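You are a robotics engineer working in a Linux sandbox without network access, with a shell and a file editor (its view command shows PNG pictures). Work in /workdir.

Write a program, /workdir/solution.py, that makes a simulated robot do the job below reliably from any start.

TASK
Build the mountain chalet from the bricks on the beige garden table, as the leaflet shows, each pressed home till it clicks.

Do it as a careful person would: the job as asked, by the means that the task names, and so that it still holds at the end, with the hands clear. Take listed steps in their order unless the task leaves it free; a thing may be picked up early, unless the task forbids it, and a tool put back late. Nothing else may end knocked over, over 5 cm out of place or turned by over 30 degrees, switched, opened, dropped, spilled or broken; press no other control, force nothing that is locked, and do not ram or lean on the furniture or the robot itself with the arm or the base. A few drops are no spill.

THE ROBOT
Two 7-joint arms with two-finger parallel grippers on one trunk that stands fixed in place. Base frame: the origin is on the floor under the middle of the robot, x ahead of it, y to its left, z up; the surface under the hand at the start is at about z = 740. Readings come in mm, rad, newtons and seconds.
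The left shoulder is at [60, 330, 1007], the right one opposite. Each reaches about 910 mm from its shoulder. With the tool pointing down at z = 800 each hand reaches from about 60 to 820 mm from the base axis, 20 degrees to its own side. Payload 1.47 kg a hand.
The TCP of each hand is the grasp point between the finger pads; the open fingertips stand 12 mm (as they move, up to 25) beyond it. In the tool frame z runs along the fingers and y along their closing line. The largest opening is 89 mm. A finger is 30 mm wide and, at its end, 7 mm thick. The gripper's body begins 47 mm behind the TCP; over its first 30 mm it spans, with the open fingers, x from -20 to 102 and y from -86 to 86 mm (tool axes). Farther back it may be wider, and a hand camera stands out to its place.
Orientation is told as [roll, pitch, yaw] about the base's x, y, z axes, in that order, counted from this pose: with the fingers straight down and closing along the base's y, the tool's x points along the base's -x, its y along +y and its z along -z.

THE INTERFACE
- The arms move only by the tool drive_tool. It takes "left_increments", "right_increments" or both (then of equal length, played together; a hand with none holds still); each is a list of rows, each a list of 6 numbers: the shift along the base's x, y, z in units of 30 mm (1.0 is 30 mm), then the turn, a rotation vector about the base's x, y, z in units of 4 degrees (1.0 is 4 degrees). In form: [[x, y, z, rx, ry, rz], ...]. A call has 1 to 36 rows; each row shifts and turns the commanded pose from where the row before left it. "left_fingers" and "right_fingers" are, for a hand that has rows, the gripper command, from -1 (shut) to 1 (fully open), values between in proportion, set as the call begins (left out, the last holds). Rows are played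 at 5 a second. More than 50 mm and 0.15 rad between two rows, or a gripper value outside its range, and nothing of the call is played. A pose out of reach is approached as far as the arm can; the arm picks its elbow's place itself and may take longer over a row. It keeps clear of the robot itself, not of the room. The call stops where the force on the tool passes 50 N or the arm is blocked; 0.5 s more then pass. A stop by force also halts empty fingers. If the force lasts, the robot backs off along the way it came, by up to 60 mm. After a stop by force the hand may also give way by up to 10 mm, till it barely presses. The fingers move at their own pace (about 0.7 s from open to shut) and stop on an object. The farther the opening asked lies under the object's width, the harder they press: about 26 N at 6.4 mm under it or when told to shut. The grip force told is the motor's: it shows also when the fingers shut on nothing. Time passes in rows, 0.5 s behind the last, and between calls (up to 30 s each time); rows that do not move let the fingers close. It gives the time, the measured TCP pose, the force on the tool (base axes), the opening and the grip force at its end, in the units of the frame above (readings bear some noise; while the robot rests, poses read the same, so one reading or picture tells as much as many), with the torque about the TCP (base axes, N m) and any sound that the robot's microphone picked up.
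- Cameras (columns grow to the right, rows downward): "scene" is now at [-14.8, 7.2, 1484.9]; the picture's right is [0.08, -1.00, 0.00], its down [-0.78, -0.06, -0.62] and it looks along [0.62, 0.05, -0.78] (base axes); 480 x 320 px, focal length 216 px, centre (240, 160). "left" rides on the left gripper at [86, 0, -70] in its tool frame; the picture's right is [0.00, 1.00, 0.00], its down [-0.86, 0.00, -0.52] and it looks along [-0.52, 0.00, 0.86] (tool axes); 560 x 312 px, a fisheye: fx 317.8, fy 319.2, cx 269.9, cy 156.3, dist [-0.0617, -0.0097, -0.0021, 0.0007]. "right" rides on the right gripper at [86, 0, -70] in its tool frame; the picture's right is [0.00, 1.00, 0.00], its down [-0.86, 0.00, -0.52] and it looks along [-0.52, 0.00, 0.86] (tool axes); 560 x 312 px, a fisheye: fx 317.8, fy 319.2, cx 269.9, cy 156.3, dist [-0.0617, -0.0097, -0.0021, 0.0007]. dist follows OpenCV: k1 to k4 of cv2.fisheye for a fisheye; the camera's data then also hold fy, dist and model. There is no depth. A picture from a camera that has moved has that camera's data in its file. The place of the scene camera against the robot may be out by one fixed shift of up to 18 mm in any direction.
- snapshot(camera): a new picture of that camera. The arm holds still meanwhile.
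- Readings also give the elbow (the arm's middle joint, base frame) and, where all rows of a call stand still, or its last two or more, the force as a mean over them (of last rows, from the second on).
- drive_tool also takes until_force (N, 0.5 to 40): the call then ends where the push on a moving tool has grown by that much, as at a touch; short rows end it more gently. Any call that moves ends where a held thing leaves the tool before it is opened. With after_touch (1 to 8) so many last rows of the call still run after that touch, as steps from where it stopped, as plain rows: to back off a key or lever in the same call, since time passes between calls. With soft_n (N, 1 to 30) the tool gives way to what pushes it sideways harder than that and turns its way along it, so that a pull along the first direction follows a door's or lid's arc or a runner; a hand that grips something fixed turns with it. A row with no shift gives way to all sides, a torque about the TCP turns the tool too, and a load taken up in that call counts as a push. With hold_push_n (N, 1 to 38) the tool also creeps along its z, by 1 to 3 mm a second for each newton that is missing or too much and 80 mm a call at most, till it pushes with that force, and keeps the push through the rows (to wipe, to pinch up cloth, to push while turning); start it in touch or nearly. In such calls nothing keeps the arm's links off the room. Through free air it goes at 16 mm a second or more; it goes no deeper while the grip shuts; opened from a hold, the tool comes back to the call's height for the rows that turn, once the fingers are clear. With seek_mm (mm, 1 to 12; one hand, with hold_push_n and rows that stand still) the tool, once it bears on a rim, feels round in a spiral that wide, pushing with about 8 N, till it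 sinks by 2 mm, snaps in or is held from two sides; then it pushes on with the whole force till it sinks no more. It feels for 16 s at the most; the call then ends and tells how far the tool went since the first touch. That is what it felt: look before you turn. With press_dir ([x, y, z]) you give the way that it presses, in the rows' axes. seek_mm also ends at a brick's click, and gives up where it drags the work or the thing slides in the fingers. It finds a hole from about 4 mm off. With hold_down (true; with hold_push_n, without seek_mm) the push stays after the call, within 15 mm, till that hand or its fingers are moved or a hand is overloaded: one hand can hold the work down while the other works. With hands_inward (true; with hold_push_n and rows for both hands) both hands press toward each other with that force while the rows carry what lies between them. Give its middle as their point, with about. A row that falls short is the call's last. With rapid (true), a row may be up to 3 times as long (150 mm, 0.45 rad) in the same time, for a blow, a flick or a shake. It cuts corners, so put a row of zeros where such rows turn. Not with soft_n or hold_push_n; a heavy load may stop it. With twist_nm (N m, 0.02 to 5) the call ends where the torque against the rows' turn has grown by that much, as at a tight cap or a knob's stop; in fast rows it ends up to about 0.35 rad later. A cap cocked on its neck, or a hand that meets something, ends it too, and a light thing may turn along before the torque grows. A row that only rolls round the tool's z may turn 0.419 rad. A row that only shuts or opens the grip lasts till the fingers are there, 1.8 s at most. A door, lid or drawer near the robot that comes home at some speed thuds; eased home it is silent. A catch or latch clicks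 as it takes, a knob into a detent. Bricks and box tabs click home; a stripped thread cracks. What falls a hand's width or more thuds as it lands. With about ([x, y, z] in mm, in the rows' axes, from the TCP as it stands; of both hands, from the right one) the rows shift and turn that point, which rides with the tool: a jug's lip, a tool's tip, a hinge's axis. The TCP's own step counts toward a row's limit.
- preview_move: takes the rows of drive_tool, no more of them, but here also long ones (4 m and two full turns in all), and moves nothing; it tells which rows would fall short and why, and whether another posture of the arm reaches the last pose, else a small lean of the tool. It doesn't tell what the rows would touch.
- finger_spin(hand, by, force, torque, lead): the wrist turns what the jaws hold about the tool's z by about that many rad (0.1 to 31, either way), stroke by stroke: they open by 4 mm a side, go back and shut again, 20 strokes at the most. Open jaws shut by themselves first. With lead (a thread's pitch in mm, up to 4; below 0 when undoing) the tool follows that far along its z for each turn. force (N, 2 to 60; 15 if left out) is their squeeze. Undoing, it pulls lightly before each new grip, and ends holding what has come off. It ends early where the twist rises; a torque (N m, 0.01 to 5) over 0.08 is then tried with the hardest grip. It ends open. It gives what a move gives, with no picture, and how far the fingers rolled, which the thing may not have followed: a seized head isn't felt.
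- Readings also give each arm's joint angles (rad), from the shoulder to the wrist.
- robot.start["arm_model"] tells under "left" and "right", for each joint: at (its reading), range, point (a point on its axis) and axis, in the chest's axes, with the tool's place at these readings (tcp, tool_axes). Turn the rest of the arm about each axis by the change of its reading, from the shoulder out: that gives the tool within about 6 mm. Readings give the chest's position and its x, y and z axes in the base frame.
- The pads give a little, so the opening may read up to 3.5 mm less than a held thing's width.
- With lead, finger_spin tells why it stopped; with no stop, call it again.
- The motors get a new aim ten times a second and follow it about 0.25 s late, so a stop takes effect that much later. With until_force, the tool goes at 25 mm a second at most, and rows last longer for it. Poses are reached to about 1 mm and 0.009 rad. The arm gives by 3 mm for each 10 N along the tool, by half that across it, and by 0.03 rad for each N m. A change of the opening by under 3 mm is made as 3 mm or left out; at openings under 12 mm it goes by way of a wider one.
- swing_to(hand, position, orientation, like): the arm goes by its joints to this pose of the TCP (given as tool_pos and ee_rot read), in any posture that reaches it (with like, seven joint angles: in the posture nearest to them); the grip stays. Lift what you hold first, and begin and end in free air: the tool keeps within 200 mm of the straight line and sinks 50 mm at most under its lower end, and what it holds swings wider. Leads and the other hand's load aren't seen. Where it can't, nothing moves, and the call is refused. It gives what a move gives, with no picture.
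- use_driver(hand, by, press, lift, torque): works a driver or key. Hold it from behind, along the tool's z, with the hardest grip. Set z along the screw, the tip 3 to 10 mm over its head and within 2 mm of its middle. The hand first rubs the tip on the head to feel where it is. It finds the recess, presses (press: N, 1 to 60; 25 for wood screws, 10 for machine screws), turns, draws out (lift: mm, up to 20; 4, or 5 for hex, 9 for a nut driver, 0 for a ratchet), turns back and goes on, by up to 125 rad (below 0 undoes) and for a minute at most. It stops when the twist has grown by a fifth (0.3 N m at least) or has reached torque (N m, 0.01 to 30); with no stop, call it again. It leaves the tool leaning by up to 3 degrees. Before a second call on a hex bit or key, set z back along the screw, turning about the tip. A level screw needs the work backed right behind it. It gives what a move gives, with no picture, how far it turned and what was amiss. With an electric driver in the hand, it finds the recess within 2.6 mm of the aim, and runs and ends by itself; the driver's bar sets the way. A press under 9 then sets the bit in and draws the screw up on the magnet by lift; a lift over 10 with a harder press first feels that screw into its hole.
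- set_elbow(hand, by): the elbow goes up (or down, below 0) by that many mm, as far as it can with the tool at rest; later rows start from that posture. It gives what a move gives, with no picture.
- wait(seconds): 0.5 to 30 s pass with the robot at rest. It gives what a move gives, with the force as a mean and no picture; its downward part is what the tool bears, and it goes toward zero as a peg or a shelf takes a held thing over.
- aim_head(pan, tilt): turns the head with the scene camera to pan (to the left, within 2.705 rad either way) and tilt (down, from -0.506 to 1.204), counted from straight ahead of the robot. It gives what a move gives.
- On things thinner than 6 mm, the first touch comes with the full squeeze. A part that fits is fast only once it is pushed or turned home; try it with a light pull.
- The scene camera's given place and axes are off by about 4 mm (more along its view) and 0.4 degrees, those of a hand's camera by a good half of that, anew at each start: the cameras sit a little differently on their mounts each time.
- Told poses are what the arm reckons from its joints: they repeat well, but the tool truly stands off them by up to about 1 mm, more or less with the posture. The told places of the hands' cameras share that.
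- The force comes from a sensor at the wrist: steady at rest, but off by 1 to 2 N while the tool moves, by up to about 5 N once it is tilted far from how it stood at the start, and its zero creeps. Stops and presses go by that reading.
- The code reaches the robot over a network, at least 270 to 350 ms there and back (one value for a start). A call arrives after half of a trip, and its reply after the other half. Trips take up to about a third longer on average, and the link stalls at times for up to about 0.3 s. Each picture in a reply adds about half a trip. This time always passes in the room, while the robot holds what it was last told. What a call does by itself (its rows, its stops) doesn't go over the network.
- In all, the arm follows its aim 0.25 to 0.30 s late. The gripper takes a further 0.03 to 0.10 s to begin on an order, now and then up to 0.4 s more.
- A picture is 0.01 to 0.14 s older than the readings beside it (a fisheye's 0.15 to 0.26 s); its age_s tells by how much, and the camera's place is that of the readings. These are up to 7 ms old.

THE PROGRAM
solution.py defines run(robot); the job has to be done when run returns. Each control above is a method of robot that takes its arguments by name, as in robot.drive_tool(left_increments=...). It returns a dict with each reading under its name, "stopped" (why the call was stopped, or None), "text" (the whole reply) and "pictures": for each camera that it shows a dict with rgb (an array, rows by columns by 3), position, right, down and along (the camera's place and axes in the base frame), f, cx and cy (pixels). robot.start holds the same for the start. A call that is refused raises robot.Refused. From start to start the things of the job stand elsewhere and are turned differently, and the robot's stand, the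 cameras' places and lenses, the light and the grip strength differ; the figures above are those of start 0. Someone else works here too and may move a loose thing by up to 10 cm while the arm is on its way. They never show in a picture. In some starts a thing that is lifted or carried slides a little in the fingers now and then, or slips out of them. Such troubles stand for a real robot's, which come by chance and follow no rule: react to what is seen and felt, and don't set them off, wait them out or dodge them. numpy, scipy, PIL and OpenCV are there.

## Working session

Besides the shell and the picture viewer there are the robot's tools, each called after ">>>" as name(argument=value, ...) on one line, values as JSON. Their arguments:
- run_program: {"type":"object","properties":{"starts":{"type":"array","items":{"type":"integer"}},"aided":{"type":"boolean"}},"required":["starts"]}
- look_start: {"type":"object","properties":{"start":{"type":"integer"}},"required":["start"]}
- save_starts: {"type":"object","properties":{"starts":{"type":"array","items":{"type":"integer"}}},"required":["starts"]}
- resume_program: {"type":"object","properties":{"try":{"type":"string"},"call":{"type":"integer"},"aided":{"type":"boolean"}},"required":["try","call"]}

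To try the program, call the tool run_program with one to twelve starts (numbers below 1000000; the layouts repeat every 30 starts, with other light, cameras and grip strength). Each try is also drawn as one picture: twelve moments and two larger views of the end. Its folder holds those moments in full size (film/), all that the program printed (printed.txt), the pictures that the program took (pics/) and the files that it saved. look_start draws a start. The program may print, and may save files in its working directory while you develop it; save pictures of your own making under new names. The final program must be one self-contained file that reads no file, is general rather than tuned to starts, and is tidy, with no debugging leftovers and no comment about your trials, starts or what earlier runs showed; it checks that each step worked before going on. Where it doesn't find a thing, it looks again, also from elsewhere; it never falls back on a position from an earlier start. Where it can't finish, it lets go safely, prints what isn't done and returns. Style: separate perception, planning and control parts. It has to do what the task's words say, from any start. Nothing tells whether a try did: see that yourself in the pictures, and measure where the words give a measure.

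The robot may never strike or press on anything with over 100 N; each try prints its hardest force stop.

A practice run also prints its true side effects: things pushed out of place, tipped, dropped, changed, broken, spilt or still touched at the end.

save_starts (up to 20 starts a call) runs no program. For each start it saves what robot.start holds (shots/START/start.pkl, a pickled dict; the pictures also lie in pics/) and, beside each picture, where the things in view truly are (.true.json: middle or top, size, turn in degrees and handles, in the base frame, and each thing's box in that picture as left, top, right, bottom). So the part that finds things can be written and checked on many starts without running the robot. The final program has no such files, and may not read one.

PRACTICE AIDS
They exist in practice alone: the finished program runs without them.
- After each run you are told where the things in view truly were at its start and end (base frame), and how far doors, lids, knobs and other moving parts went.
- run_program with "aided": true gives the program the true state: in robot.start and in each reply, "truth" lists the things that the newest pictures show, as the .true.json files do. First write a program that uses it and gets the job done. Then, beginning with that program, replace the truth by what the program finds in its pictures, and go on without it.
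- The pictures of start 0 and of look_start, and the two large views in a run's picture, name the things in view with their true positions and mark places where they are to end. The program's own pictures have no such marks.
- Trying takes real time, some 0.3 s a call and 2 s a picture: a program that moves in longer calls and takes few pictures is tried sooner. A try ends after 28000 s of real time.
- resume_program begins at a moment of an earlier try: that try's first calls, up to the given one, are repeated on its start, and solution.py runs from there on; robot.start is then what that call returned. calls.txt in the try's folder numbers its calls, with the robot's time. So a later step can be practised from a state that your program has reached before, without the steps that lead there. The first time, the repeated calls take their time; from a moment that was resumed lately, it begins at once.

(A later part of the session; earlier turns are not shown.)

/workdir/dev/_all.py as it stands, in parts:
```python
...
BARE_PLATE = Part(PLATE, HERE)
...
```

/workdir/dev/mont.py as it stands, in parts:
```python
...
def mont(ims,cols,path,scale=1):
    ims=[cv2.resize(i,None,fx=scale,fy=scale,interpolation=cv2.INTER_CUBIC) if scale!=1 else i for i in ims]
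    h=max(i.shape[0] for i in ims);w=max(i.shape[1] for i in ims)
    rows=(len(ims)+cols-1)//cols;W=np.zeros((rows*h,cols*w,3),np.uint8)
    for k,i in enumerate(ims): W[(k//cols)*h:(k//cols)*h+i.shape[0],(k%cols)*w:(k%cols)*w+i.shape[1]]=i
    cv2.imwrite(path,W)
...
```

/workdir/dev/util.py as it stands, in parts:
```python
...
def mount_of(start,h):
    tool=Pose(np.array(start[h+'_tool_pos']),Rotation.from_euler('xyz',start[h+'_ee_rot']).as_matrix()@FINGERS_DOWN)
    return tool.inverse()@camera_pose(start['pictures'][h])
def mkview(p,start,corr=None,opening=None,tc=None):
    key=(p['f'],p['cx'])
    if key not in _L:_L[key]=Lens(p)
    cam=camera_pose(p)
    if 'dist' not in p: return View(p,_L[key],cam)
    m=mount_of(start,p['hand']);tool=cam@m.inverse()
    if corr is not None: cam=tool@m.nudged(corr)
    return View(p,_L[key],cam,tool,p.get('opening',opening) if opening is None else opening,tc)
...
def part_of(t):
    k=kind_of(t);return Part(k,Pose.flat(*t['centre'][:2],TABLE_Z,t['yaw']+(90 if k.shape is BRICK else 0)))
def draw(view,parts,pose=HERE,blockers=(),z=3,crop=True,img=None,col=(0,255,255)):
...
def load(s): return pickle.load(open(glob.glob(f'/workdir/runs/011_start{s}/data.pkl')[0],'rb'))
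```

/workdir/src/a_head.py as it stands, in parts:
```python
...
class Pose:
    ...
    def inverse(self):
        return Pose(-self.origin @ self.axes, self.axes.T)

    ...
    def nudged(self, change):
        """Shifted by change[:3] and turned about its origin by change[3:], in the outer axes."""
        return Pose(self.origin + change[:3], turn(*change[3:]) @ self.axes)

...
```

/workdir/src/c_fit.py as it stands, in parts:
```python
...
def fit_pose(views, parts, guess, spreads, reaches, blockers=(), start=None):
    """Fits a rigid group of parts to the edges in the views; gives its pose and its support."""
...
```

```bash
cd /workdir && cat src/b_camera.py src/c_fit.py
```

```text
# ---------------------------------------------------------------------------------------------
# Perception
# ---------------------------------------------------------------------------------------------


def camera_pose(picture):
    axes = np.array([picture["right"], picture["down"], picture["along"]], float).T
    return Pose(np.array(picture["position"], float), Rotation.from_matrix(axes).as_matrix())


class Lens:
    """Maps between pixels and directions in the camera's own frame."""

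    def __init__(self, picture):
        self.focal = np.array([picture["f"], picture.get("fy", picture["f"])])
        self.centre = np.array([picture["cx"], picture["cy"]])
        self.fisheye = picture.get("dist")
        rows, columns = picture["rgb"].shape[:2]
        self.rays = self._rays(np.dstack(np.meshgrid(np.arange(columns), np.arange(rows))))

    def _spread(self, angle):
        return 1 + angle ** 2 * np.polyval(self.fisheye[::-1], angle ** 2)

    def _rays(self, pixels):
        plane = (pixels - self.centre) / self.focal
        if self.fisheye is None:
            return unit(np.dstack([plane, np.ones(plane.shape[:2])]))
        angle = radius = np.linalg.norm(plane, axis=-1)
        for _ in range(10):
            angle = radius / self._spread(angle)
        return np.dstack([unit(plane) * np.sin(angle)[..., None], np.cos(angle)])

    def project(self, points):
        if self.fisheye is None:
            return self.centre + self.focal * points[..., :2] / np.maximum(points[..., 2:], 1.0)
        radius = np.maximum(np.hypot(points[..., 0], points[..., 1]), 1e-9)
        angle = np.minimum(np.arctan2(radius, points[..., 2]), 1.5)
        scale = angle * self._spread(angle) / radius
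        return self.centre + self.focal * points[..., :2] * scale[..., None]


def finger_outlines(opening):
    """Convex pieces, in the tool frame, that cover what the hand's camera sees of its fingers."""
    tip, pad = fingertip_reach(opening), opening / 2
    sections = (((tip, 10, pad, pad + 7), (tip - 18, 16, pad, pad + 8)),
                ((tip - 16, 16, pad, pad + 12), (tip - 38, 16, pad, pad + 13)),
                ((tip - 32, 17, pad + 3, pad + 20), (tip - 55, 17, pad - 3, pad + 42)))
    return [np.array([(sign * x, side * y, z) for z, x, *ys in piece for y in ys for sign in (-1, 1)])
            for piece in sections for side in (-1, 1)]


COLOURS = ("table", "white", "grey", "brown", "red", "yellow", "green", "blue", "other")
LABEL = {name: index for index, name in enumerate(COLOURS)}


def label_colours(redness, blueness, lightness):
    """Names each pixel's colour from the logarithms of its ratios to the table's colour."""
    neutral = (blueness > 0.09) & (redness < 0.25 * blueness - 0.06) & (redness > -0.3)
    rules = (
        ("green", (redness + 0.5 * blueness < -0.3) & (blueness < 0.15)),
        ("blue", blueness > 0.42),
        ("yellow", (blueness < -0.3) & (redness > 0.08)),
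        ("red", (redness > 0.52) | ((redness + blueness > 0.3) & (redness > 0.1) & (lightness > -0.7))),
        ("brown", (lightness < -0.6) & (redness > 0.03) & (redness + 0.4 * blueness > 0.1)),
        ("white", neutral & (lightness > -0.25)),
        ("grey", neutral),
        ("table", (abs(redness) < 0.14) & (abs(blueness) < 0.16)),
    )
    return np.select([rule for _, rule in rules], [LABEL[name] for name, _ in rules], LABEL["other"])


class View:
    """One picture with its camera, its colours named, and the fingers masked out."""

    def __init__(self, picture, lens, camera, tool=None, opening=0.0, table_colour=None):
        self.lens, self.camera, self.tool = lens, camera, tool
        self.rgb = cv2.GaussianBlur(picture["rgb"].astype(np.float32), (0, 0), 0.7)
        self.size = np.array(self.rgb.shape[1::-1])
        self.fingers = np.zeros(self.rgb.shape[:2], bool)
        if tool is not None:
            for piece in finger_outlines(opening):
                self.fingers |= self.fill(tool.outward(piece))
        self.table_colour = self._table_colour(table_colour)
        ratios = np.log((self.rgb + 8) / (self.table_colour + 8))
        self.lightness = ratios.mean(-1)
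        self.labels = label_colours(ratios[..., 0] - ratios[..., 1], ratios[..., 2] - ratios[..., 1],
                                    self.lightness)

    def _table_colour(self, expected):
        """The commonest warm hue where the table lies, or the commonest near the one expected."""
        ground = self.on_plane(TABLE_Z)[::3, ::3]
        pixels = self.rgb[::3, ::3]
        hues = np.log((pixels[..., ::2] + 8) / (pixels[..., 1:2] + 8))
        usable = ~self.fingers[::3, ::3] & (pixels[..., 1] > 40)
        if expected is None:
            usable &= (abs(ground[..., 0] - 620) < 130) & (abs(ground[..., 1]) < 480)
        else:
            usable &= np.linalg.norm(hues - np.log((expected[::2] + 8) / (expected[1] + 8)), axis=-1) < 0.09
        if usable.sum() < 200:
            return np.median(pixels.reshape(-1, 3), axis=0) if expected is None else expected
        hues, pixels = hues[usable], pixels[usable]
        common = np.median(hues, axis=0)
        for width in (0.12, 0.06, 0.04):
            gaps = np.linalg.norm(hues - common, axis=-1)
            alike = gaps <= max(width, np.percentile(gaps, 10))
            common = hues[alike].mean(0)
        return np.median(pixels[alike], axis=0)

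    def project(self, points):
        return self.lens.project(self.camera.inward(points))

    def on_plane(self, height, where=slice(None)):
        """Where the rays of the pixels meet a level plane."""
        rays = self.lens.rays[where] @ self.camera.axes.T
        return self.camera.origin + rays * (height - self.camera.origin[2]) / np.minimum(rays[..., 2:], -0.02)

    def fill(self, points):
        """The mask of the convex outline of these points."""
        mask = np.zeros(self.rgb.shape[:2], np.uint8)
        outline = cv2.convexHull(np.round(16 * np.clip(self.project(points), -2000, 2000)).astype(np.int32))
        return cv2.fillConvexPoly(mask, outline, 1, shift=4).astype(bool)

    def read(self, image, pixels):
        columns, rows = np.moveaxis(np.clip(np.round(pixels).astype(int), 0, self.size - 1), -1, 0)
        return image[rows, columns]

    def shows(self, pixels, margin=2):
        inside = ((pixels >= margin) & (pixels < self.size - margin)).all(-1)
        return inside & ~self.read(self.fingers, pixels)

    def sees(self, points, parts):
        """Which points are in the picture and hidden neither by the fingers nor by the parts."""
        seen = self.shows(self.project(points))
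        for part in parts:
            rest = np.flatnonzero(seen)
            seen[rest] = ~part.kind.shape.hides(part.pose.inward(self.camera.origin),
                                                part.pose.inward(points[rest]))
        return seen


class Track:
    """The edges of a rigid group of parts that one view should show, and where it does show them."""

    def __init__(self, view, parts, pose, blockers=()):
        self.view = view
        strokes = np.vstack([part.pose.outward(part.kind.shape.strokes) for part in parts])
        polarity = np.concatenate([part.kind.shape.polarity for part in parts])
        scene = [*blockers, *(part.within(pose) for part in parts)]
        placed = pose.outward(strokes)
        seen = view.sees(placed[:, ::2].reshape(-1, 3), scene).reshape(-1, 3).all(1)
        scale = view.lens.focal[0] / np.linalg.norm(placed[:, 2] - view.camera.origin, axis=-1)
        seen &= (polarity >= 0) | (scale > 1.2)
        self.strokes, self.polarity, self.scale = strokes[seen], polarity[seen], scale[seen]
        self.found = self.normals = self.weights = None

    def pixels(self, relative):
        """The strokes' middles in the picture, given the parts' pose in the camera's frame."""
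        return self.view.lens.project(relative.outward(self.strokes[:, 2]))

    def contrast(self, relative, offsets):
        """How strongly the colour changes across each stroke, at these offsets in pixels."""
        points = self.view.lens.project(relative.outward(self.strokes))
        along = unit(np.gradient(points, axis=1))
        normals = np.stack([-along[..., 1], along[..., 0]], -1)
        self.normals = normals[:, 2]
        steps = np.concatenate([offsets[:1] - (1.0, 0.5), offsets, offsets[-1:] + (0.5, 1.0)])
        probes = (points[:, :, None] + normals[:, :, None] * steps[:, None]).astype(np.float32)
        probes = probes.reshape(len(points), -1, 2)
        colours = cv2.remap(self.view.rgb, probes[..., 0], probes[..., 1], cv2.INTER_LINEAR,
                            borderMode=cv2.BORDER_REPLICATE)
        colours = colours.reshape(len(points), -1, len(steps), 3).mean(1)
        change = (colours[:, 3:-1] - colours[:, 1:-3]) / (colours.mean((1, 2), keepdims=True) + 25)
        grey = change.sum(-1) / np.sqrt(3)
        plain = np.sqrt(grey ** 2 + 4 * np.maximum((change ** 2).sum(-1) - grey ** 2, 0))
        return np.where(self.polarity[:, None] == 0, plain, np.maximum(self.polarity[:, None] * grey, 0))

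    def search(self, relative, reach):
        """Looks for each stroke's edge up to reach mm to either side."""
        widths = np.clip(reach * self.scale, 1.5, 12.0)
        offsets = np.arange(-np.ceil(widths.max()) - 1, np.ceil(widths.max()) + 1.1, 0.5)
        contrast = self.contrast(relative, offsets)
        before, middle, after = contrast[:, :-2], contrast[:, 1:-1], contrast[:, 2:]
        nearness = np.maximum(1 - 0.7 * (offsets[1:-1] / widths[:, None]) ** 2, 0)
        merit = np.where((middle > before) & (middle >= after), middle * nearness, 0)
        best = np.arange(len(merit)), merit.argmax(1)
        curve = np.minimum(before[best] - 2 * middle[best] + after[best], -1e-6)
        offset = offsets[1:-1][best[1]] + np.clip(0.25 * (before[best] - after[best]) / curve, -0.25, 0.25)
        self.found = self.pixels(relative) + self.normals * offset[:, None]
        strength = np.where(merit[best] > 0, middle[best], 0)
        self.weights = strength ** 2 / (strength ** 2 + 0.06 ** 2)

    def misses(self, relative):
        return ((self.pixels(relative) - self.found) * self.normals).sum(-1)

    def support(self, relative):
        """The share of the strokes that lie on an edge of the picture."""
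        if len(self.strokes) < 8:
            return 0.0
        self.search(relative, 1.0)
        slack = np.maximum(0.45 * self.scale, 0.6)
        return float(np.mean(self.weights * np.exp(-0.5 * (self.misses(relative) / slack) ** 2)))


def adjust(tracks, relatives, spreads, reaches, start=None):
    """Finds the parameters that lay the tracks on their pictures' edges.

    relatives(parameters) gives each track's pose in its camera's frame. The parameters are
    expected within spreads of zero; those with no spread stay as they are.
    """
    spreads = np.asarray(spreads, float)
    values = np.zeros(len(spreads)) if start is None else np.array(start, float)
    free = np.flatnonzero(spreads > 0)
    used = [index for index, track in enumerate(tracks) if len(track.strokes) >= 8]
    if not used:
        return values

    def misses(parameters):
        poses = relatives(parameters)
        return np.concatenate([tracks[index].misses(poses[index]) for index in used])

    scale = np.concatenate([tracks[index].scale for index in used])
    for reach in reaches:
        poses = relatives(values)
        for index in used:
            tracks[index].search(poses[index], reach)
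        weights = np.concatenate([tracks[index].weights for index in used])
        miss = misses(values)
        slopes = np.array([misses(values + 0.05 * step) - miss for step in np.eye(len(values))[free]]).T / 0.05
        slack = np.maximum(0.35 * reach * scale, 0.5)
        change = np.zeros(len(free))
        for _ in range(5):
            trust = 0.5 * weights / (1 + ((miss + slopes @ change) / slack) ** 2) ** 2
            normal = slopes.T @ (slopes * trust[:, None]) + np.diag(spreads[free] ** -2)
            change = -np.linalg.solve(normal, slopes.T @ (trust * miss) + values[free] / spreads[free] ** 2)
        values[free] += change
    return values


def fit_pose(views, parts, guess, spreads, reaches, blockers=(), start=None):
    """Fits a rigid group of parts to the edges in the views; gives its pose and its support."""
    first = guess if start is None else guess.nudged(start)
    tracks = [Track(view, parts, first, blockers) for view in views]

    def relatives(change):
        return [view.camera.inverse() @ guess.nudged(change) for view in views]

    change = adjust(tracks, relatives, spreads, reaches, start)
    supports = [track.support(relative) for track, relative in zip(tracks, relatives(change))]
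    counts = [len(track.strokes) + 1e-6 for track in tracks]
    return guess.nudged(change), float(np.average(supports, weights=counts))
```

```bash
cd /workdir && cat dev/util.py dev/collect.py dev/t1.py dev/mont.py
```

```text
import sys,pickle,glob,types,json,time
sys.path.insert(0,'/workdir/dev')
from mont import mont
src=''.join(open(f).read() for f in sorted(glob.glob('/workdir/src/[a-z]_*.py')))
open('/workdir/dev/_all.py','w').write(src)
from _all import *
np.set_printoptions(precision=2,suppress=True,linewidth=170)
_L={}
def mount_of(start,h):
    tool=Pose(np.array(start[h+'_tool_pos']),Rotation.from_euler('xyz',start[h+'_ee_rot']).as_matrix()@FINGERS_DOWN)
    return tool.inverse()@camera_pose(start['pictures'][h])
def mkview(p,start,corr=None,opening=None,tc=None):
    key=(p['f'],p['cx'])
    if key not in _L:_L[key]=Lens(p)
    cam=camera_pose(p)
    if 'dist' not in p: return View(p,_L[key],cam)
    m=mount_of(start,p['hand']);tool=cam@m.inverse()
    if corr is not None: cam=tool@m.nudged(corr)
    return View(p,_L[key],cam,tool,p.get('opening',opening) if opening is None else opening,tc)
def kind_of(t):
    n=t['name']
    if 'plate' in n:return PLATE
    if 'sloped' in n:return SLOPE
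    if 'two-by-two' in n:return CHIMNEY
    return {k.colour:k for k in (GREY,BROWN,WHITE,BLUE,YELLOW)}[n.split()[0]]
def part_of(t):
    k=kind_of(t);return Part(k,Pose.flat(*t['centre'][:2],TABLE_Z,t['yaw']+(90 if k.shape is BRICK else 0)))
def draw(view,parts,pose=HERE,blockers=(),z=3,crop=True,img=None,col=(0,255,255)):
    im=cv2.resize((255*np.clip(view.rgb/200,0,1)**0.7).astype(np.uint8)[...,::-1].copy(),None,fx=z,fy=z,interpolation=cv2.INTER_CUBIC) if img is None else img
    tr=Track(view,parts,pose,blockers)
    if len(tr.strokes)==0: return im
    uv=(view.project(pose.outward(tr.strokes))+0.5)*z-0.5
    for s in uv: cv2.polylines(im,[np.round(s[1:4]*16).astype(np.int32)],False,col,1,cv2.LINE_AA,4)
    if crop:
        a=np.maximum(uv.reshape(-1,2).min(0)-25,0).astype(int);b=(uv.reshape(-1,2).max(0)+25).astype(int)
        im=im[a[1]:b[1],a[0]:b[0]][::-1,::-1].copy()
    return im
PAL=np.array([(120,170,200),(255,255,255),(128,128,128),(20,50,100),(0,0,255),(0,220,255),(0,160,0),(255,0,0),(255,0,255)],np.uint8)
def load(s): return pickle.load(open(glob.glob(f'/workdir/runs/011_start{s}/data.pkl')[0],'rb'))
import numpy as np, pickle
from scipy.spatial.transform import Rotation as Rot
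DOWN=np.diag([-1.,1,-1])
def TR(h,lean=0): return Rot.from_euler('yz',[-lean,h],degrees=True).as_matrix()@DOWN
def wrap(a): return (a+180)%360-180
PICS=[];LOG=[]
class Arm:
    def __init__(s,robot,side):
        s.r=robot;s.side=side;s.S=np.array([60,330 if side=='left' else -330]);s.last=robot.start
        s.p=np.array(robot.start[side+'_tool_pos']);s.lean=0
        q7=np.degrees(robot.start[side+'_joint angles'][6])*(1 if side=='left' else -1)
        tw=wrap(0-s.az(s.p)-180); tw+=360*round((q7-tw)/360); s.h=tw+s.az(s.p)+180
    def az(s,p): return np.degrees(np.arctan2(p[1]-s.S[1],p[0]-s.S[0]))
    def go(s,p,h,lean=0,fingers=None):
        p=np.array(p,float); h=wrap(h-s.az(p)-180)+s.az(p)+180
        n=int(np.ceil(max(np.linalg.norm(p-s.p)/40,(abs(h-s.h)+abs(lean-s.lean))/7.5,1)))
        rows=[]
        for i in range(n):
            a=TR(s.h+(h-s.h)*i/n,s.lean+(lean-s.lean)*i/n);b=TR(s.h+(h-s.h)*(i+1)/n,s.lean+(lean-s.lean)*(i+1)/n)
            rows.append(list((p-s.p)/n/30)+list(np.degrees(Rot.from_matrix(b@a.T).as_rotvec())/4))
        rows+=[[0]*6]*2
        for i in range(0,len(rows),36):
            k={s.side+'_increments':rows[i:i+36]}
            if fingers is not None:k[s.side+'_fingers']=fingers
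            o=s.r.drive_tool(**k)
        s.last=o;m=np.array(o[s.side+'_tool_pos']);R=Rot.from_euler('xyz',o[s.side+'_ee_rot']).as_matrix()@DOWN
        e=np.degrees(Rot.from_matrix(R@TR(h,lean).T).magnitude())
        LOG.append((s.side,p,h,lean,m,e,o[s.side+'_joint angles'],o[s.side+'_elbow'],o['stopped'],o['t']))
        if np.linalg.norm(m-p)>3 or e>1 or o['stopped']:
            print('SHORT',s.side,p.round(),round(h),m,round(e,1),o[s.side+'_joint angles'],o['stopped'],[l for l in o['text'].split('\n') if 'short' in l])
            p=m;h+=wrap(np.degrees(o[s.side+'_ee_rot'][2])-h)
        s.p,s.h,s.lean=p,h,lean
    def snap(s,tag,cam=None):
        o=s.r.snapshot(camera=cam or s.side);p=dict(o['pictures'][cam or s.side])
        p.update(tag=tag,hand=s.side,tool=(s.last[s.side+'_tool_pos'],s.last[s.side+'_ee_rot']),opening=s.last[s.side+'_opening'],truth=o.get('truth'),joints=s.last[s.side+'_joint angles']);PICS.append(p)
        for t in o['truth']: TH[(t['name'],tuple(t['centre']))]=t
TH={}
def run(robot):
    for t in robot.start['truth']: TH[(t['name'],tuple(t['centre']))]=t
    L,R=Arm(robot,'left'),Arm(robot,'right')
    def park(A,sg): A.go([300,sg*480,1000],sg*75)
    park(L,1);park(R,-1)
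    L.snap('scene','scene')
    for A,sg in((L,1),(R,-1)):
        A.go([400,sg*370,1030],sg*35);A.snap('survey')
        A.go([430,sg*110,1030],0);A.snap('survey')
        park(A,sg)
    pl=[t for t in TH.values() if 'plate' in t['name']][-1];c=np.array(pl['centre'][:2])
    A,sg=(L,1) if c[1]>0 else (R,-1)
    az=A.az(c);D=np.linalg.norm(c-A.S)
    for d,z,off in((40,880,0),(40,825,20),(90,830,0),(140,840,45),(-140,840,45),(-90,870,10),(-40,830,0)):
        h=az+sg*d;dirn=np.array([np.cos(np.radians(h)),np.sin(np.radians(h))])
        p=c+dirn*off; q=p-A.S; p=A.S+q*min(1,705/np.linalg.norm(q))
        A.go([*p,z],h);A.snap('plate')
    A.go([*A.p[:2],900],A.h);park(A,sg)
    B=[t for t in TH.values() if 'plate' not in t['name']]
    for A,sg in((L,1),(R,-1)):
        mine=[t for t in B if t['centre'][1]*sg>0 and np.linalg.norm(t['centre'][:2]-A.S)<660]
        mine.sort(key=lambda t:-sg*t['centre'][1])
        for t in mine[:5]:
            c=np.array(t['centre'][:2]);h=t['yaw']+(0 if 'sloped' in t['name'] else 90)
            if abs(wrap(h-A.az(c)-180))>(110 if c[0]<620 else 0) and abs(wrap(h-A.az(c)))<(90 if c[0]<620 else 20): h+=180
            A.go([*c,860],h,fingers=0.45);A.snap('close')
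        A.go([*A.p[:2],900],A.h);park(A,sg)
    st={k:v for k,v in robot.start.items()}
    pickle.dump(dict(pics=PICS,log=LOG,things=list(TH.values()),start=st),open('data.pkl','wb'))
    print(len(PICS),len(TH))
from util import *
ims=[]
for s,i in ((31,2),(31,6),(33,13),(37,14),(54,4),(56,8)):
    D=load(s);v=mkview(D['pics'][i],D['start'])
    a=D['pics'][i]['rgb'][...,::-1].copy();b=PAL[v.labels]
    for im in(a,b):
        cs,_=cv2.findContours(v.fingers.astype(np.uint8),cv2.RETR_LIST,cv2.CHAIN_APPROX_NONE);cv2.drawContours(im,cs,-1,(0,255,0),1)
    ims+=[a[::-1,::-1],b[::-1,::-1]]
mont(ims,4,'/workdir/v/m.png',0.85)
import sys,pickle,numpy as np,cv2
def mont(ims,cols,path,scale=1):
    ims=[cv2.resize(i,None,fx=scale,fy=scale,interpolation=cv2.INTER_CUBIC) if scale!=1 else i for i in ims]
    h=max(i.shape[0] for i in ims);w=max(i.shape[1] for i in ims)
    rows=(len(ims)+cols-1)//cols;W=np.zeros((rows*h,cols*w,3),np.uint8)
    for k,i in enumerate(ims): W[(k//cols)*h:(k//cols)*h+i.shape[0],(k%cols)*w:(k%cols)*w+i.shape[1]]=i
    cv2.imwrite(path,W)
if __name__=='__main__':
    P=pickle.load(open(sys.argv[1],'rb'))
    if len(sys.argv)>4: P=[P[int(i)] for i in sys.argv[4].split(',')]
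    ims=[]
    for p in P:
        i=np.ascontiguousarray(p['rgb'][::-1,::-1,::-1]);cv2.putText(i,str(p.get('tag','')),(5,305),0,0.5,(0,255,255),1);ims.append(i)
    mont(ims,int(sys.argv[2]),'v/m.png',float(sys.argv[3]))
```

View /workdir/start0/pics/000_scene.png

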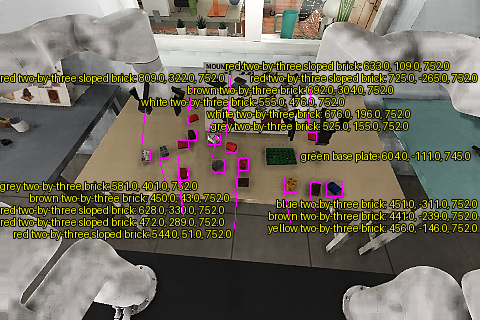

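```bash
cd /workdir && python3 - <<'E'
import json
d=json.load(open('shots/0/pics/000_scene.true.json')) if __import__('os').path.exists('shots/0/pics/000_scene.true.json') else None
import glob;print(glob.glob('shots/0/*'),glob.glob('shots/0/pics/*'))
print(json.dumps(d)[:1500])
E
cat dev/kin.py; ls runs runs/011_start31 runs/011_start31/pics | head -60
```

```text
['shots/0/start.pkl', 'shots/0/pics'] ['shots/0/pics/000_scene.png', 'shots/0/pics/000_left.json', 'shots/0/pics/000_left.png', 'shots/0/pics/000_scene.json', 'shots/0/pics/000_scene.true.json', 'shots/0/pics/000_right.true.json', 'shots/0/pics/000_right.png', 'shots/0/pics/000_left.true.json', 'shots/0/pics/000_right.json']
{"time_s": 0.0, "things": [{"name": "green base plate", "centre": [604.0, -111.0, 745.0], "size": [128.0, 96.0, 11.0], "yaw": 97.0, "tilt": 0, "foot_top_z": [740.0, 751.0], "box": [265, 147, 297, 165]}, {"name": "grey two-by-three brick", "centre": [581.0, 401.0, 752.0], "size": [48.0, 32.0, 23.0], "yaw": 31.0, "tilt": 0, "foot_top_z": [740.0, 763.0], "box": [159, 145, 169, 158]}, {"name": "brown two-by-three brick", "centre": [450.0, 43.0, 752.0], "size": [48.0, 32.0, 23.0], "yaw": -89.0, "tilt": 0, "foot_top_z": [740.0, 763.0], "box": [236, 177, 249, 187]}, {"name": "grey two-by-three brick", "centre": [525.0, 155.0, 752.0], "size": [48.0, 32.0, 23.0], "yaw": 139.0, "tilt": 0, "foot_top_z": [740.0, 763.0], "box": [211, 159, 224, 172]}, {"name": "white two-by-three brick", "centre": [555.0, 476.0, 752.0], "size": [48.0, 32.0, 23.0], "yaw": -164.0, "tilt": 0, "foot_top_z": [740.0, 763.0], "box": [141, 149, 150, 161]}, {"name": "blue two-by-three brick", "centre": [451.0, -311.0, 752.0], "size": [48.0, 32.0, 23.0], "yaw": 43.0, "tilt": 0, "foot_top_z": [740.0, 763.0], "box": [326, 181, 342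, 196]}, {"name": "white two-by-three brick", "centre": [676.0, 196.0, 752.0], "size": [48.0, 32.0, 23.0], "yaw": -126.0, "tilt": 0, "foot_top_z": [740.0, 763.0], "box": [207, 133, 220, 144]}, {"name": "brown two-by-three brick", "centre": [692.0, 304.0, 752.0], "size": [48.0, 32.0, 23.0], "yaw": 30.0, "tilt": 0, "foot_top_z": [740.0, 763.0], "box": [187, 129, 196, 140]}, {"name": "brown two-
import numpy as np
from scipy.spatial.transform import Rotation as Rot
def rot(ax,a):
    x,y,z=ax;K=np.array([[0,-z,y],[z,0,-x],[-y,x,0]]);return np.eye(3)+np.sin(a)*K+(1-np.cos(a))*K@K
class Kin:
    def __init__(s,start,hand):
        m=start['arm_model'][hand]; s.at=np.array(m['at']); s.rng=np.array(m['range'])
        s.pt=np.array(m['point'])+np.array(start['chest position']); s.ax=np.array(m['axis']); s.ax/=np.linalg.norm(s.ax,axis=1)[:,None]
        s.tcp=np.array(m['tcp'])+np.array(start['chest position']); s.R=np.array(m['tool_axes']).T
    def fk(s,q):
        R=np.eye(3);t=np.zeros(3);P=[];A=[]
        for i in range(7):
            P.append(R@s.pt[i]+t);A.append(R@s.ax[i])
            r=rot(s.ax[i],q[i]-s.at[i]); t=t+R@(s.pt[i]-r@s.pt[i]);R=R@r
        return R@s.tcp+t,R@s.R,np.array(P),np.array(A)
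runs:
002_start1
004_start0
005_start0
006_start0
007_start0
008_start0
009_start0
010_start0
011_start31
011_start33
011_start35
011_start37
011_start54
011_start56

runs/011_start31:
calls.txt
data.pkl
film
film.png
pics
printed.txt
solution.py

runs/011_start31/pics:
000_left.json
000_left.png
000_right.json
000_right.png
000_scene.json
000_scene.png
004_scene.json
004_scene.png
006_left.json
006_left.png
009_left.json
009_left.png
013_right.json
013_right.png
015_right.json
015_right.png
019_right.json
019_right.png
022_right.json
022_right.png
024_right.json
024_right.png
027_right.json
027_right.png
029_right.json
029_right.png
032_right.json
032_right.png
034_right.json
034_right.png
041_left.json
041_left.png
044_left.json
044_left.png
```

```bash
cd /workdir && cat > dev/t2.py <<'E'
from util import *
ims=[]
for s in (31,33):
    D=load(s);pl=[part_of(t) for t in D['things'] if 'plate' in t['name']][-1]
    others=[part_of(t) for t in D['things'] if 'plate' not in t['name']]
    print(s,pl.pose.origin,pl.pose.yaw)
    for i in range(5,12):
        v=mkview(D['pics'][i],D['start']);t0=time.time()
        p,sup=fit_pose([v],[BARE_PLATE],pl.pose,[5,5,5,2,2,2],(4,3,2,1.5,1,1),others)
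        print(i,p.origin-pl.pose.origin,Rotation.from_matrix(p.axes@pl.pose.axes.T).as_rotvec(degrees=True),round(sup,2),round(time.time()-t0,2))
        if i in (5,6,8): ims.append(draw(v,[BARE_PLATE],p,others,z=2))
mont(ims,3,'/workdir/v/m.png',1)
E
cd dev && python3 t2.py
```

```text
31 [553. -91. 740.] -103.0
5 [ 2.63  0.25 -1.39] [-0.16 -0.26 -0.27] 0.69 0.05
6 [ 2.64  0.66 -1.31] [-0.14 -0.18 -0.23] 0.79 0.06
7 [ 2.89 -1.53 -1.19] [-0.34 -0.12 -0.28] 0.77 0.06
8 [ 1.69 -2.97 -1.23] [-0.    0.14 -0.29] 0.77 0.05
9 [-1.04 -2.11 -1.31] [ 0.08  0.   -0.27] 0.83 0.05
10 [-1.43 -0.32 -1.09] [ 0.12 -0.19 -0.26] 0.73 0.06
11 [-0.05  1.15 -1.22] [ 0.13 -0.23 -0.3 ] 0.79 0.07
33 [ 505. -211.  740.] -126.0
5 [ 2.83 -0.66 -4.07] [0.16 0.18 0.46] 0.68 0.06
6 [ 2.97 -0.68 -3.75] [0.21 0.2  0.45] 0.81 0.06
7 [ 0.9  -1.5  -4.12] [0.35 0.02 0.46] 0.79 0.06
8 [-0.76 -0.27 -4.1 ] [ 0.2  -0.36  0.54] 0.82 0.05
9 [-0.5   2.51 -4.13] [-0.05 -0.48  0.44] 0.83 0.05
10 [ 1.23  3.08 -4.46] [-0.17 -0.24  0.47] 0.73 0.05
11 [ 2.87  2.02 -4.44] [-0.21 -0.03  0.48] 0.76 0.06
```

View /workdir/v/m.png

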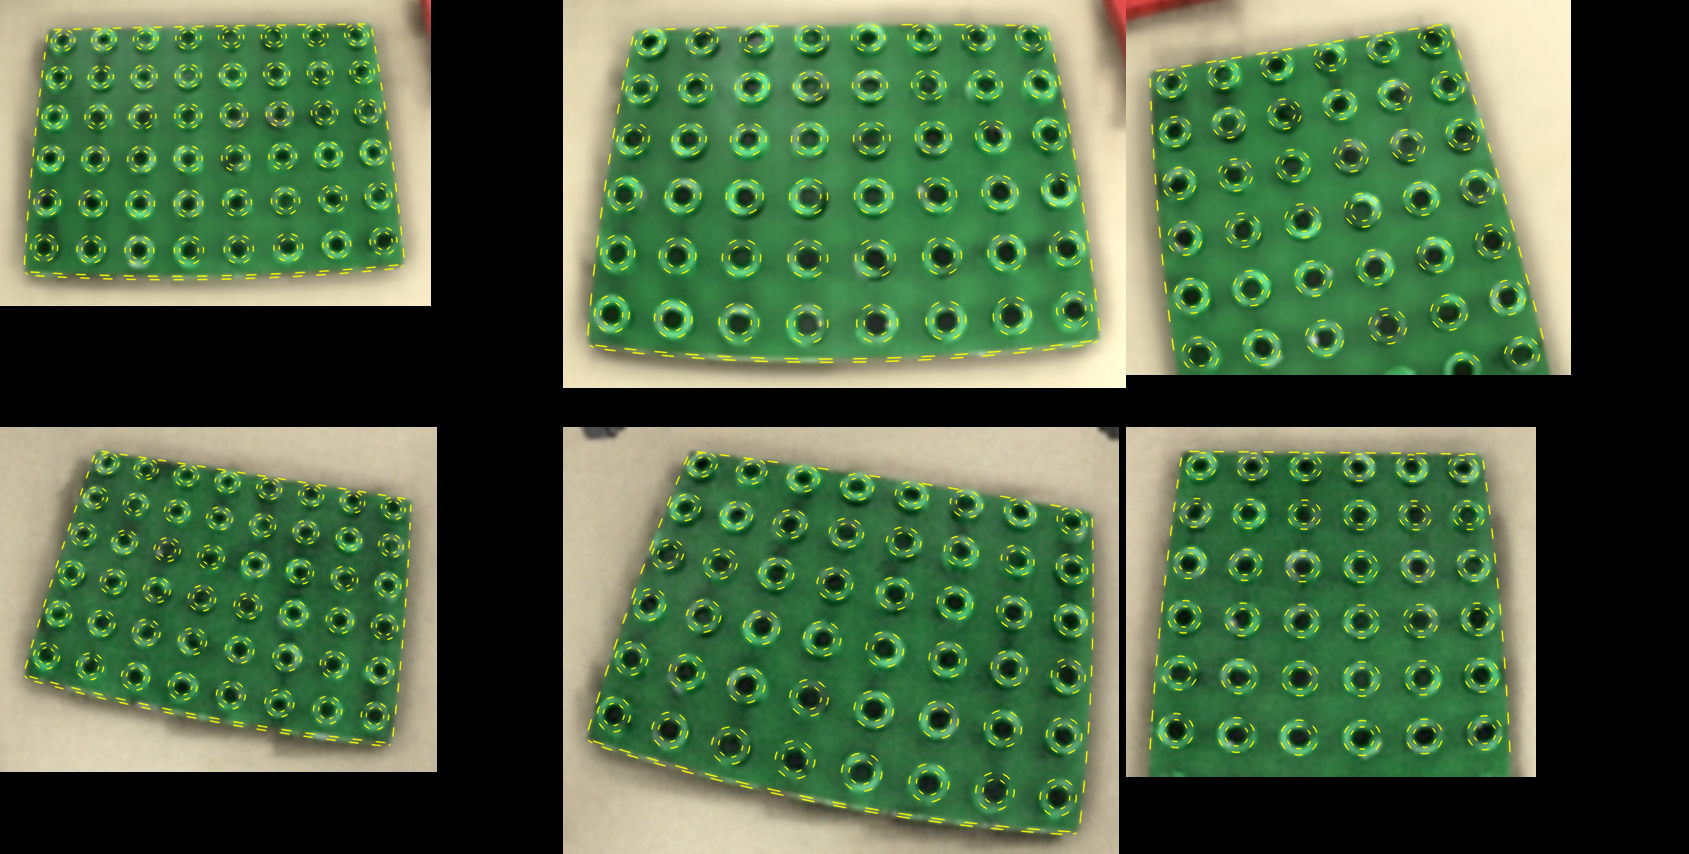

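```bash
cd /workdir && cat > dev/t3.py <<'E'
from util import *
def calib(D,idx,pl,others):
    vs=[mkview(D['pics'][i],D['start']) for i in idx];m=mount_of(D['start'],D['pics'][idx[0]]['hand'])
    rel=[v.camera.inverse()@fit_pose([v],[BARE_PLATE],pl.pose,[5,5,5,2,2,2],(4,3,2,1.5,1,1),others)[0] for v in vs]
    from scipy.optimize import least_squares
    def res(x):
        out=[x[:6]/[2,2,2,.3,.3,.3]]
        for v,r in zip(vs,rel):
            d=(pl.pose.nudged(np.r_[x[6:8],0,0,0,x[8]])).inverse()@v.tool@m.nudged(x[:6])@r
            out.append(np.r_[d.origin/0.3,Rotation.from_matrix(d.axes).as_rotvec(degrees=True)/0.15])
        return np.concatenate(out)
    r=least_squares(res,np.zeros(9))
    return r.x,r.fun[6:].reshape(-1,6)*[.3,.3,.3,.15,.15,.15]
if __name__=='__main__':
  C={}
  for s in (31,33,35,37,54,56):
    D=load(s);pl=[part_of(t) for t in D['things'] if 'plate' in t['name']][-1]
    others=[part_of(t) for t in D['things'] if 'plate' not in t['name']]
    x,f=calib(D,range(5,12),pl,others);C[s]=(D['pics'][5]['hand'],x)
    print(s,D['pics'][5]['hand'],x,'rms',np.sqrt((f**2).mean(0)))
    for idx in ((6,8),(6,9),(5,7,9),(7,10),(6,),(5,6)): print('   ',idx,calib(D,idx,pl,others)[0]-x)
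  pickle.dump(C,open('calib.pkl','wb'))
E
cd dev && python3 t3.py
```

```text
31 right [ 1.   -2.   -1.43 -0.11  0.16  0.    0.78 -0.88 -0.28] rms [0.11 0.06 0.1  0.12 0.06 0.02]
    (6, 8) [ 0.2  -0.    0.06  0.02 -0.03  0.04 -0.07  0.11 -0.03]
    (6, 9) [ 0.13  0.09  0.04  0.05 -0.05  0.04  0.03  0.13 -0.01]
    (5, 7, 9) [-0.16  0.3  -0.1   0.05  0.04  0.06 -0.03 -0.05 -0.06]
    (7, 10) [-0.07  0.12  0.06  0.01  0.02  0.06 -0.06 -0.11 -0.06]
    (6,) [-1.01  2.   -0.03  0.03  0.   -0.    1.5   1.84  0.05]
    (5, 6) [-0.95  2.02 -0.18  0.01  0.05 -0.05  1.26  1.9   0.08]
33 right [ 2.96  0.77 -3.81 -0.01 -0.27  0.04  1.14  0.87  0.43] rms [0.14 0.11 0.21 0.11 0.13 0.03]
    (6, 8) [ 0.03  0.39  0.17  0.13  0.01 -0.05  0.09  0.2   0.08]
    (6, 9) [ 0.11 -0.17  0.2  -0.02 -0.03 -0.05  0.07  0.06  0.03]
    (5, 7, 9) [ 0.15 -0.06  0.1   0.   -0.02 -0.08  0.07  0.03  0.06]
    (7, 10) [-0.07 -0.24 -0.1  -0.05  0.03 -0.06 -0.12 -0.02  0.05]
    (6,) [-2.97 -0.78  0.41  0.1   0.04 -0.04  2.32 -2.05  0.02]
    (5, 6) [-2.97 -0.78  0.26  0.08  0.03 -0.06  2.37 -2.07  0.05]
35 left [ 0.71  0.49 -3.06  0.03 -0.18 -0.08 -1.08 -0.65  0.02] rms [0.19 0.26 0.48 0.3  0.21 0.04]
    (6, 8) [-0.51  0.17 -0.4   0.06  0.13  0.07  0.18  0.09 -0.06]
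    (6, 9) [ 0.1  -0.44  0.15 -0.11 -0.07  0.08  0.13 -0.09 -0.09]
    (5, 7, 9) [-0.32 -0.08 -0.08  0.04  0.07  0.07  0.19  0.03 -0.08]
    (7, 10) [-0.21  0.05  0.03 -0.06  0.05  0.06 -0.1  -0.   -0.07]
    (6,) [-0.71 -0.49 -0.52  0.13 -0.04  0.08  1.04 -0.61 -0.1 ]
    (5, 6) [-0.71 -0.49 -0.56  0.23  0.    0.11  1.03 -0.87 -0.09]
37 left [ 1.6  -1.46 -1.97  0.01 -0.09  0.01  0.62  0.77  0.67] rms [0.09 0.04 0.13 0.03 0.08 0.03]
    (6, 8) [ 0.04 -0.11  0.1  -0.03 -0.01  0.02  0.    0.06 -0.05]
    (6, 9) [ 0.03  0.12  0.15  0.04 -0.01  0.02  0.02  0.1  -0.03]
    (5, 7, 9) [-0.06  0.24 -0.04  0.04  0.    0.02  0.   -0.03 -0.01]
    (7, 10) [-0.17  0.17 -0.19  0.03  0.06  0.04  0.02 -0.08 -0.05]
    (6,) [-1.61  1.46  0.14 -0.06 -0.04 -0.01  0.96  2.3  -0.04]
    (5, 6) [-1.6   1.46  0.03 -0.07 -0.05 -0.03  0.97  2.28  0.03]
54 left [-0.41 -1.08  0.02 -0.23  0.1  -0.51 -1.21 -0.25  0.55] rms [1.98 0.97 0.39 0.34 0.59 0.2 ]
    (6, 8) [ 1.74  0.78  0.26 -0.26 -0.07  0.51 -1.87 -0.41 -0.69]
    (6, 9) [ 0.71  0.04  0.25 -0.39 -0.12  0.54 -0.63 -0.56 -0.63]
    (5, 7, 9) [ 0.43  1.72  0.18 -0.08 -0.15  0.7  -0.17 -0.99 -0.72]
    (7, 10) [-0.29  2.59 -0.76  0.39  0.22  0.48  1.17 -2.28 -0.27]
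    (6,) [ 0.41  1.08  0.32  0.11 -0.18  0.51 -0.1  -0.7  -0.56]
    (5, 6) [ 0.41  1.08  0.42  0.18 -0.25  0.54  0.02 -0.82 -0.52]
56 left [-0.03  0.22  4.91 -0.1  -0.19 -0.05 -0.4  -0.37 -0.03] rms [0.08 0.09 0.14 0.11 0.12 0.03]
    (6, 8) [ 0.05 -0.13  0.07 -0.06 -0.02  0.05 -0.09 -0.03 -0.04]
    (6, 9) [-0.01  0.12 -0.03  0.03 -0.03  0.04  0.    0.04 -0.04]
    (5, 7, 9) [ 0.09  0.08 -0.05 -0.   -0.03  0.05  0.06  0.01 -0.08]
    (7, 10) [-0.27  0.17 -0.33  0.06  0.11  0.04 -0.04  0.08 -0.05]
    (6,) [ 0.04 -0.24 -0.1  -0.1   0.04  0.05 -0.22 -0.08 -0.05]
    (5, 6) [ 0.04 -0.24 -0.03 -0.1  -0.01  0.03  0.   -0.04 -0.03]
```

```bash
cd /workdir && cat > dev/t4.py <<'E'
from util import *
from t3 import calib
ims=[]
for s in (35,54):
    D=load(s);pls=[part_of(t) for t in D['things'] if 'plate' in t['name']];pl=pls[-1]
    others=[part_of(t) for t in D['things'] if 'plate' not in t['name']]
    print(s,[p.pose.origin for p in pls],pl.pose.yaw)
    print(calib(D,range(5,12),pl,others)[1])
    for i in range(5,12):
        v=mkview(D['pics'][i],D['start']);t0=time.time()
        p,sup=fit_pose([v],[BARE_PLATE],pl.pose,[5,5,5,2,2,2],(4,3,2,1.5,1,1),others)
        print(i,p.origin-pl.pose.origin,Rotation.from_matrix(p.axes@pl.pose.axes.T).as_rotvec(degrees=True),round(sup,2),D['pics'][i]['age_s'] if 'age_s' in D['pics'][i] else D['pics'][i].keys(), v.tool.origin-D['pics'][i]['tool'][0])
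        if sup<0.6 or i in (5,): ims.append(draw(v,[BARE_PLATE],p,others,z=2))
mont(ims,3,'/workdir/v/m.png',1)
E
cd dev && python3 t4.py
```

```text
35 [array([633.,  57., 740.])] 160.0
[[ 0.15 -0.52 -0.55 -0.31 -0.16  0.06]
 [ 0.02 -0.09 -0.66 -0.09 -0.16 -0.02]
 [-0.04  0.12 -0.27 -0.37 -0.13 -0.06]
 [-0.19 -0.03  0.   -0.28 -0.24  0.03]
 [-0.32  0.1   0.76 -0.38 -0.2  -0.01]
 [ 0.28 -0.02  0.39 -0.3  -0.26  0.03]
 [ 0.1   0.43  0.25 -0.23 -0.24 -0.03]]
5 [-0.9  -0.59 -3.89] [ 0.33  0.22 -0.01] 0.75 0.234 [-0.22  0.03  0.15]
6 [-0.76 -0.99 -3.93] [ 0.12  0.3  -0.09] 0.84 0.231 [-0.04 -0.2  -0.08]
7 [-0.52 -0.84 -3.59] [ 0.24  0.1  -0.12] 0.83 0.246 [-0.3  -0.52  0.03]
8 [-0.54 -0.37 -3.19] [ 0.17  0.08 -0.03] 0.88 0.22 [-0.34 -0.56 -0.02]
9 [-1.09 -0.43 -2.43] [ 0.45 -0.13 -0.07] 0.87 0.249 [-0.34 -0.3  -0.08]
10 [-1.82 -0.36 -2.92] [ 0.52  0.04 -0.03] 0.79 0.244 [ 0.11 -0.48  0.  ]
11 [-1.77 -1.41 -3.1 ] [ 0.48  0.2  -0.09] 0.81 0.228 [ 0.03 -0.26  0.04]
54 [array([727.,  18., 740.])] -70.0
[[ 0.09 -0.59 -0.16 -0.29  0.27  0.08]
 [ 0.54 -0.14 -0.04 -0.19  0.09 -0.04]
 [ 2.75  1.3  -0.28 -0.13  0.03  0.01]
 [-1.86 -0.84  0.53  0.77  0.19 -0.32]
 [-0.5  -1.07  0.45  0.07  1.07 -0.14]
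 [ 2.27 -0.26 -0.67  0.16 -1.02  0.4 ]
 [-3.28  1.6   0.17  0.25  0.32  0.01]]
5 [-1.76 -1.28  0.14] [-0.04  0.21  0.11] 0.66 0.188 [-0.21  0.1  -0.59]
6 [-1.43 -1.32  0.28] [-0.17  0.05 -0.01] 0.74 0.164 [ 0.03 -0.22  0.25]
7 [ 1.06 -2.86  0.01] [-0.02 -0.12  0.05] 0.78 0.183 [-0.15 -0.66 -0.23]
8 [-2.65  1.12  0.61] [ 0.63 -0.82 -0.29] 0.25 0.162 [ 0.27 -1.18 -0.13]
9 [-2.29 -0.15  0.55] [ 1.22  0.46 -0.11] 0.26 0.161 [ 0.63 -0.96  0.42]
10 [-1.14 -2.5  -0.63] [-0.9  -0.25  0.44] 0.22 0.163 [ 1.11  0.23 -0.05]
11 [-1.29  3.11  0.3 ] [0.2  0.04 0.05] 0.73 0.165 [0.23 0.22 0.02]
```

View /workdir/v/m.png

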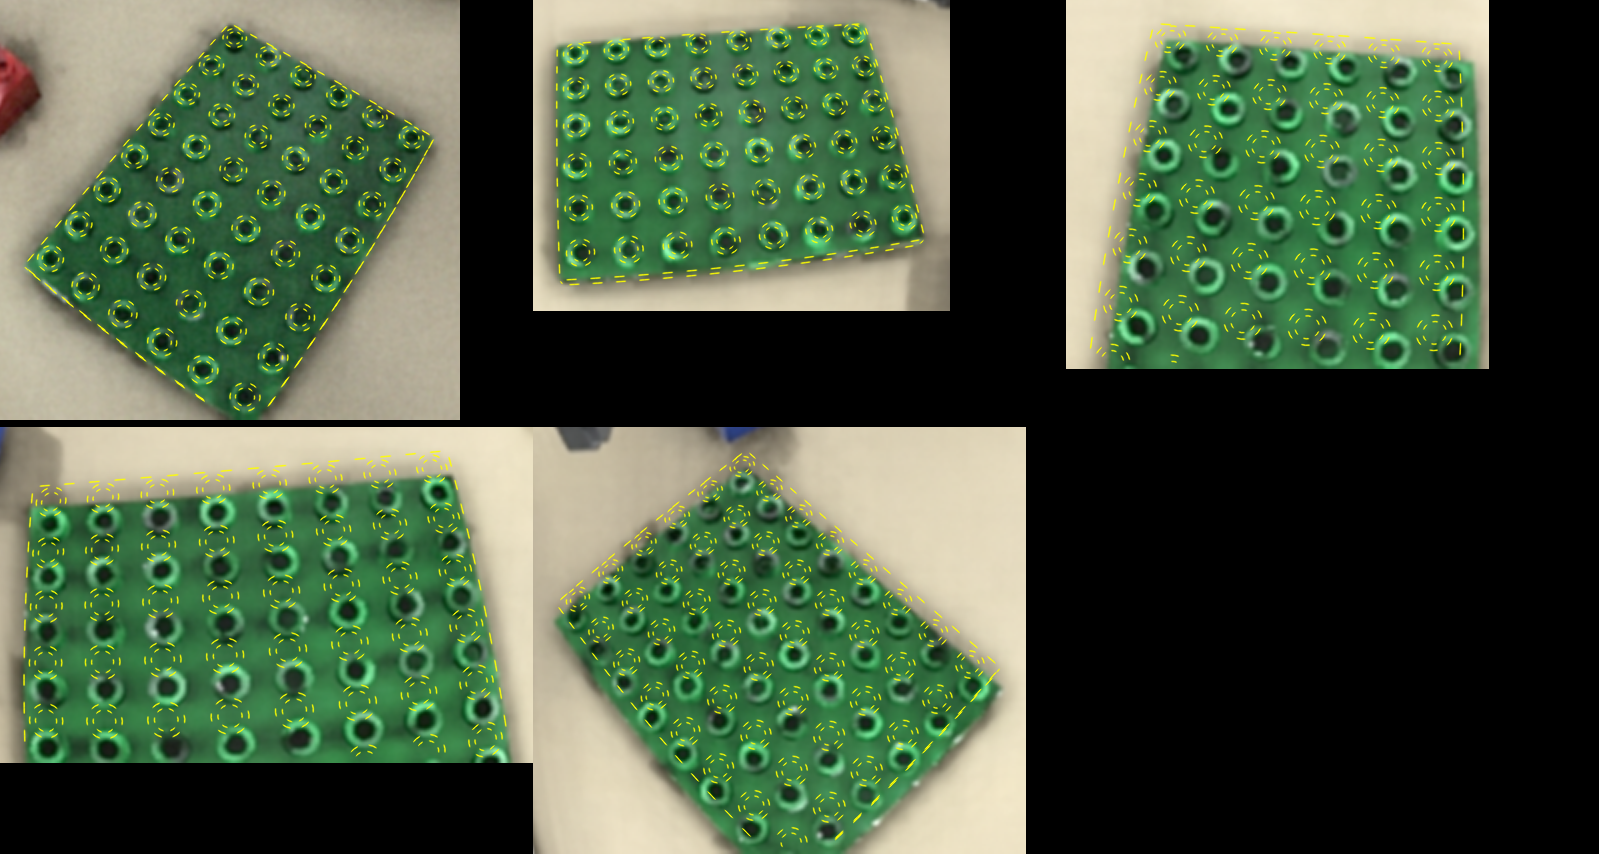

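```bash
cd /workdir
cat > dev/t5.py <<'E'
from util import *
ims=[]
for s in (31,33,35,37,54,56):
    D=load(s);print(s,len(D['things']))
    ims+=[D['pics'][0]['rgb'][...,::-1].copy()]+[D['pics'][i]['rgb'][::-1,::-1,::-1].copy() for i in (2,4)]
mont(ims,3,'/workdir/v/m.png',1)
E
cd dev && python3 t5.py
```

```text
31 16
33 16
35 16
37 16
54 16
56 16
```

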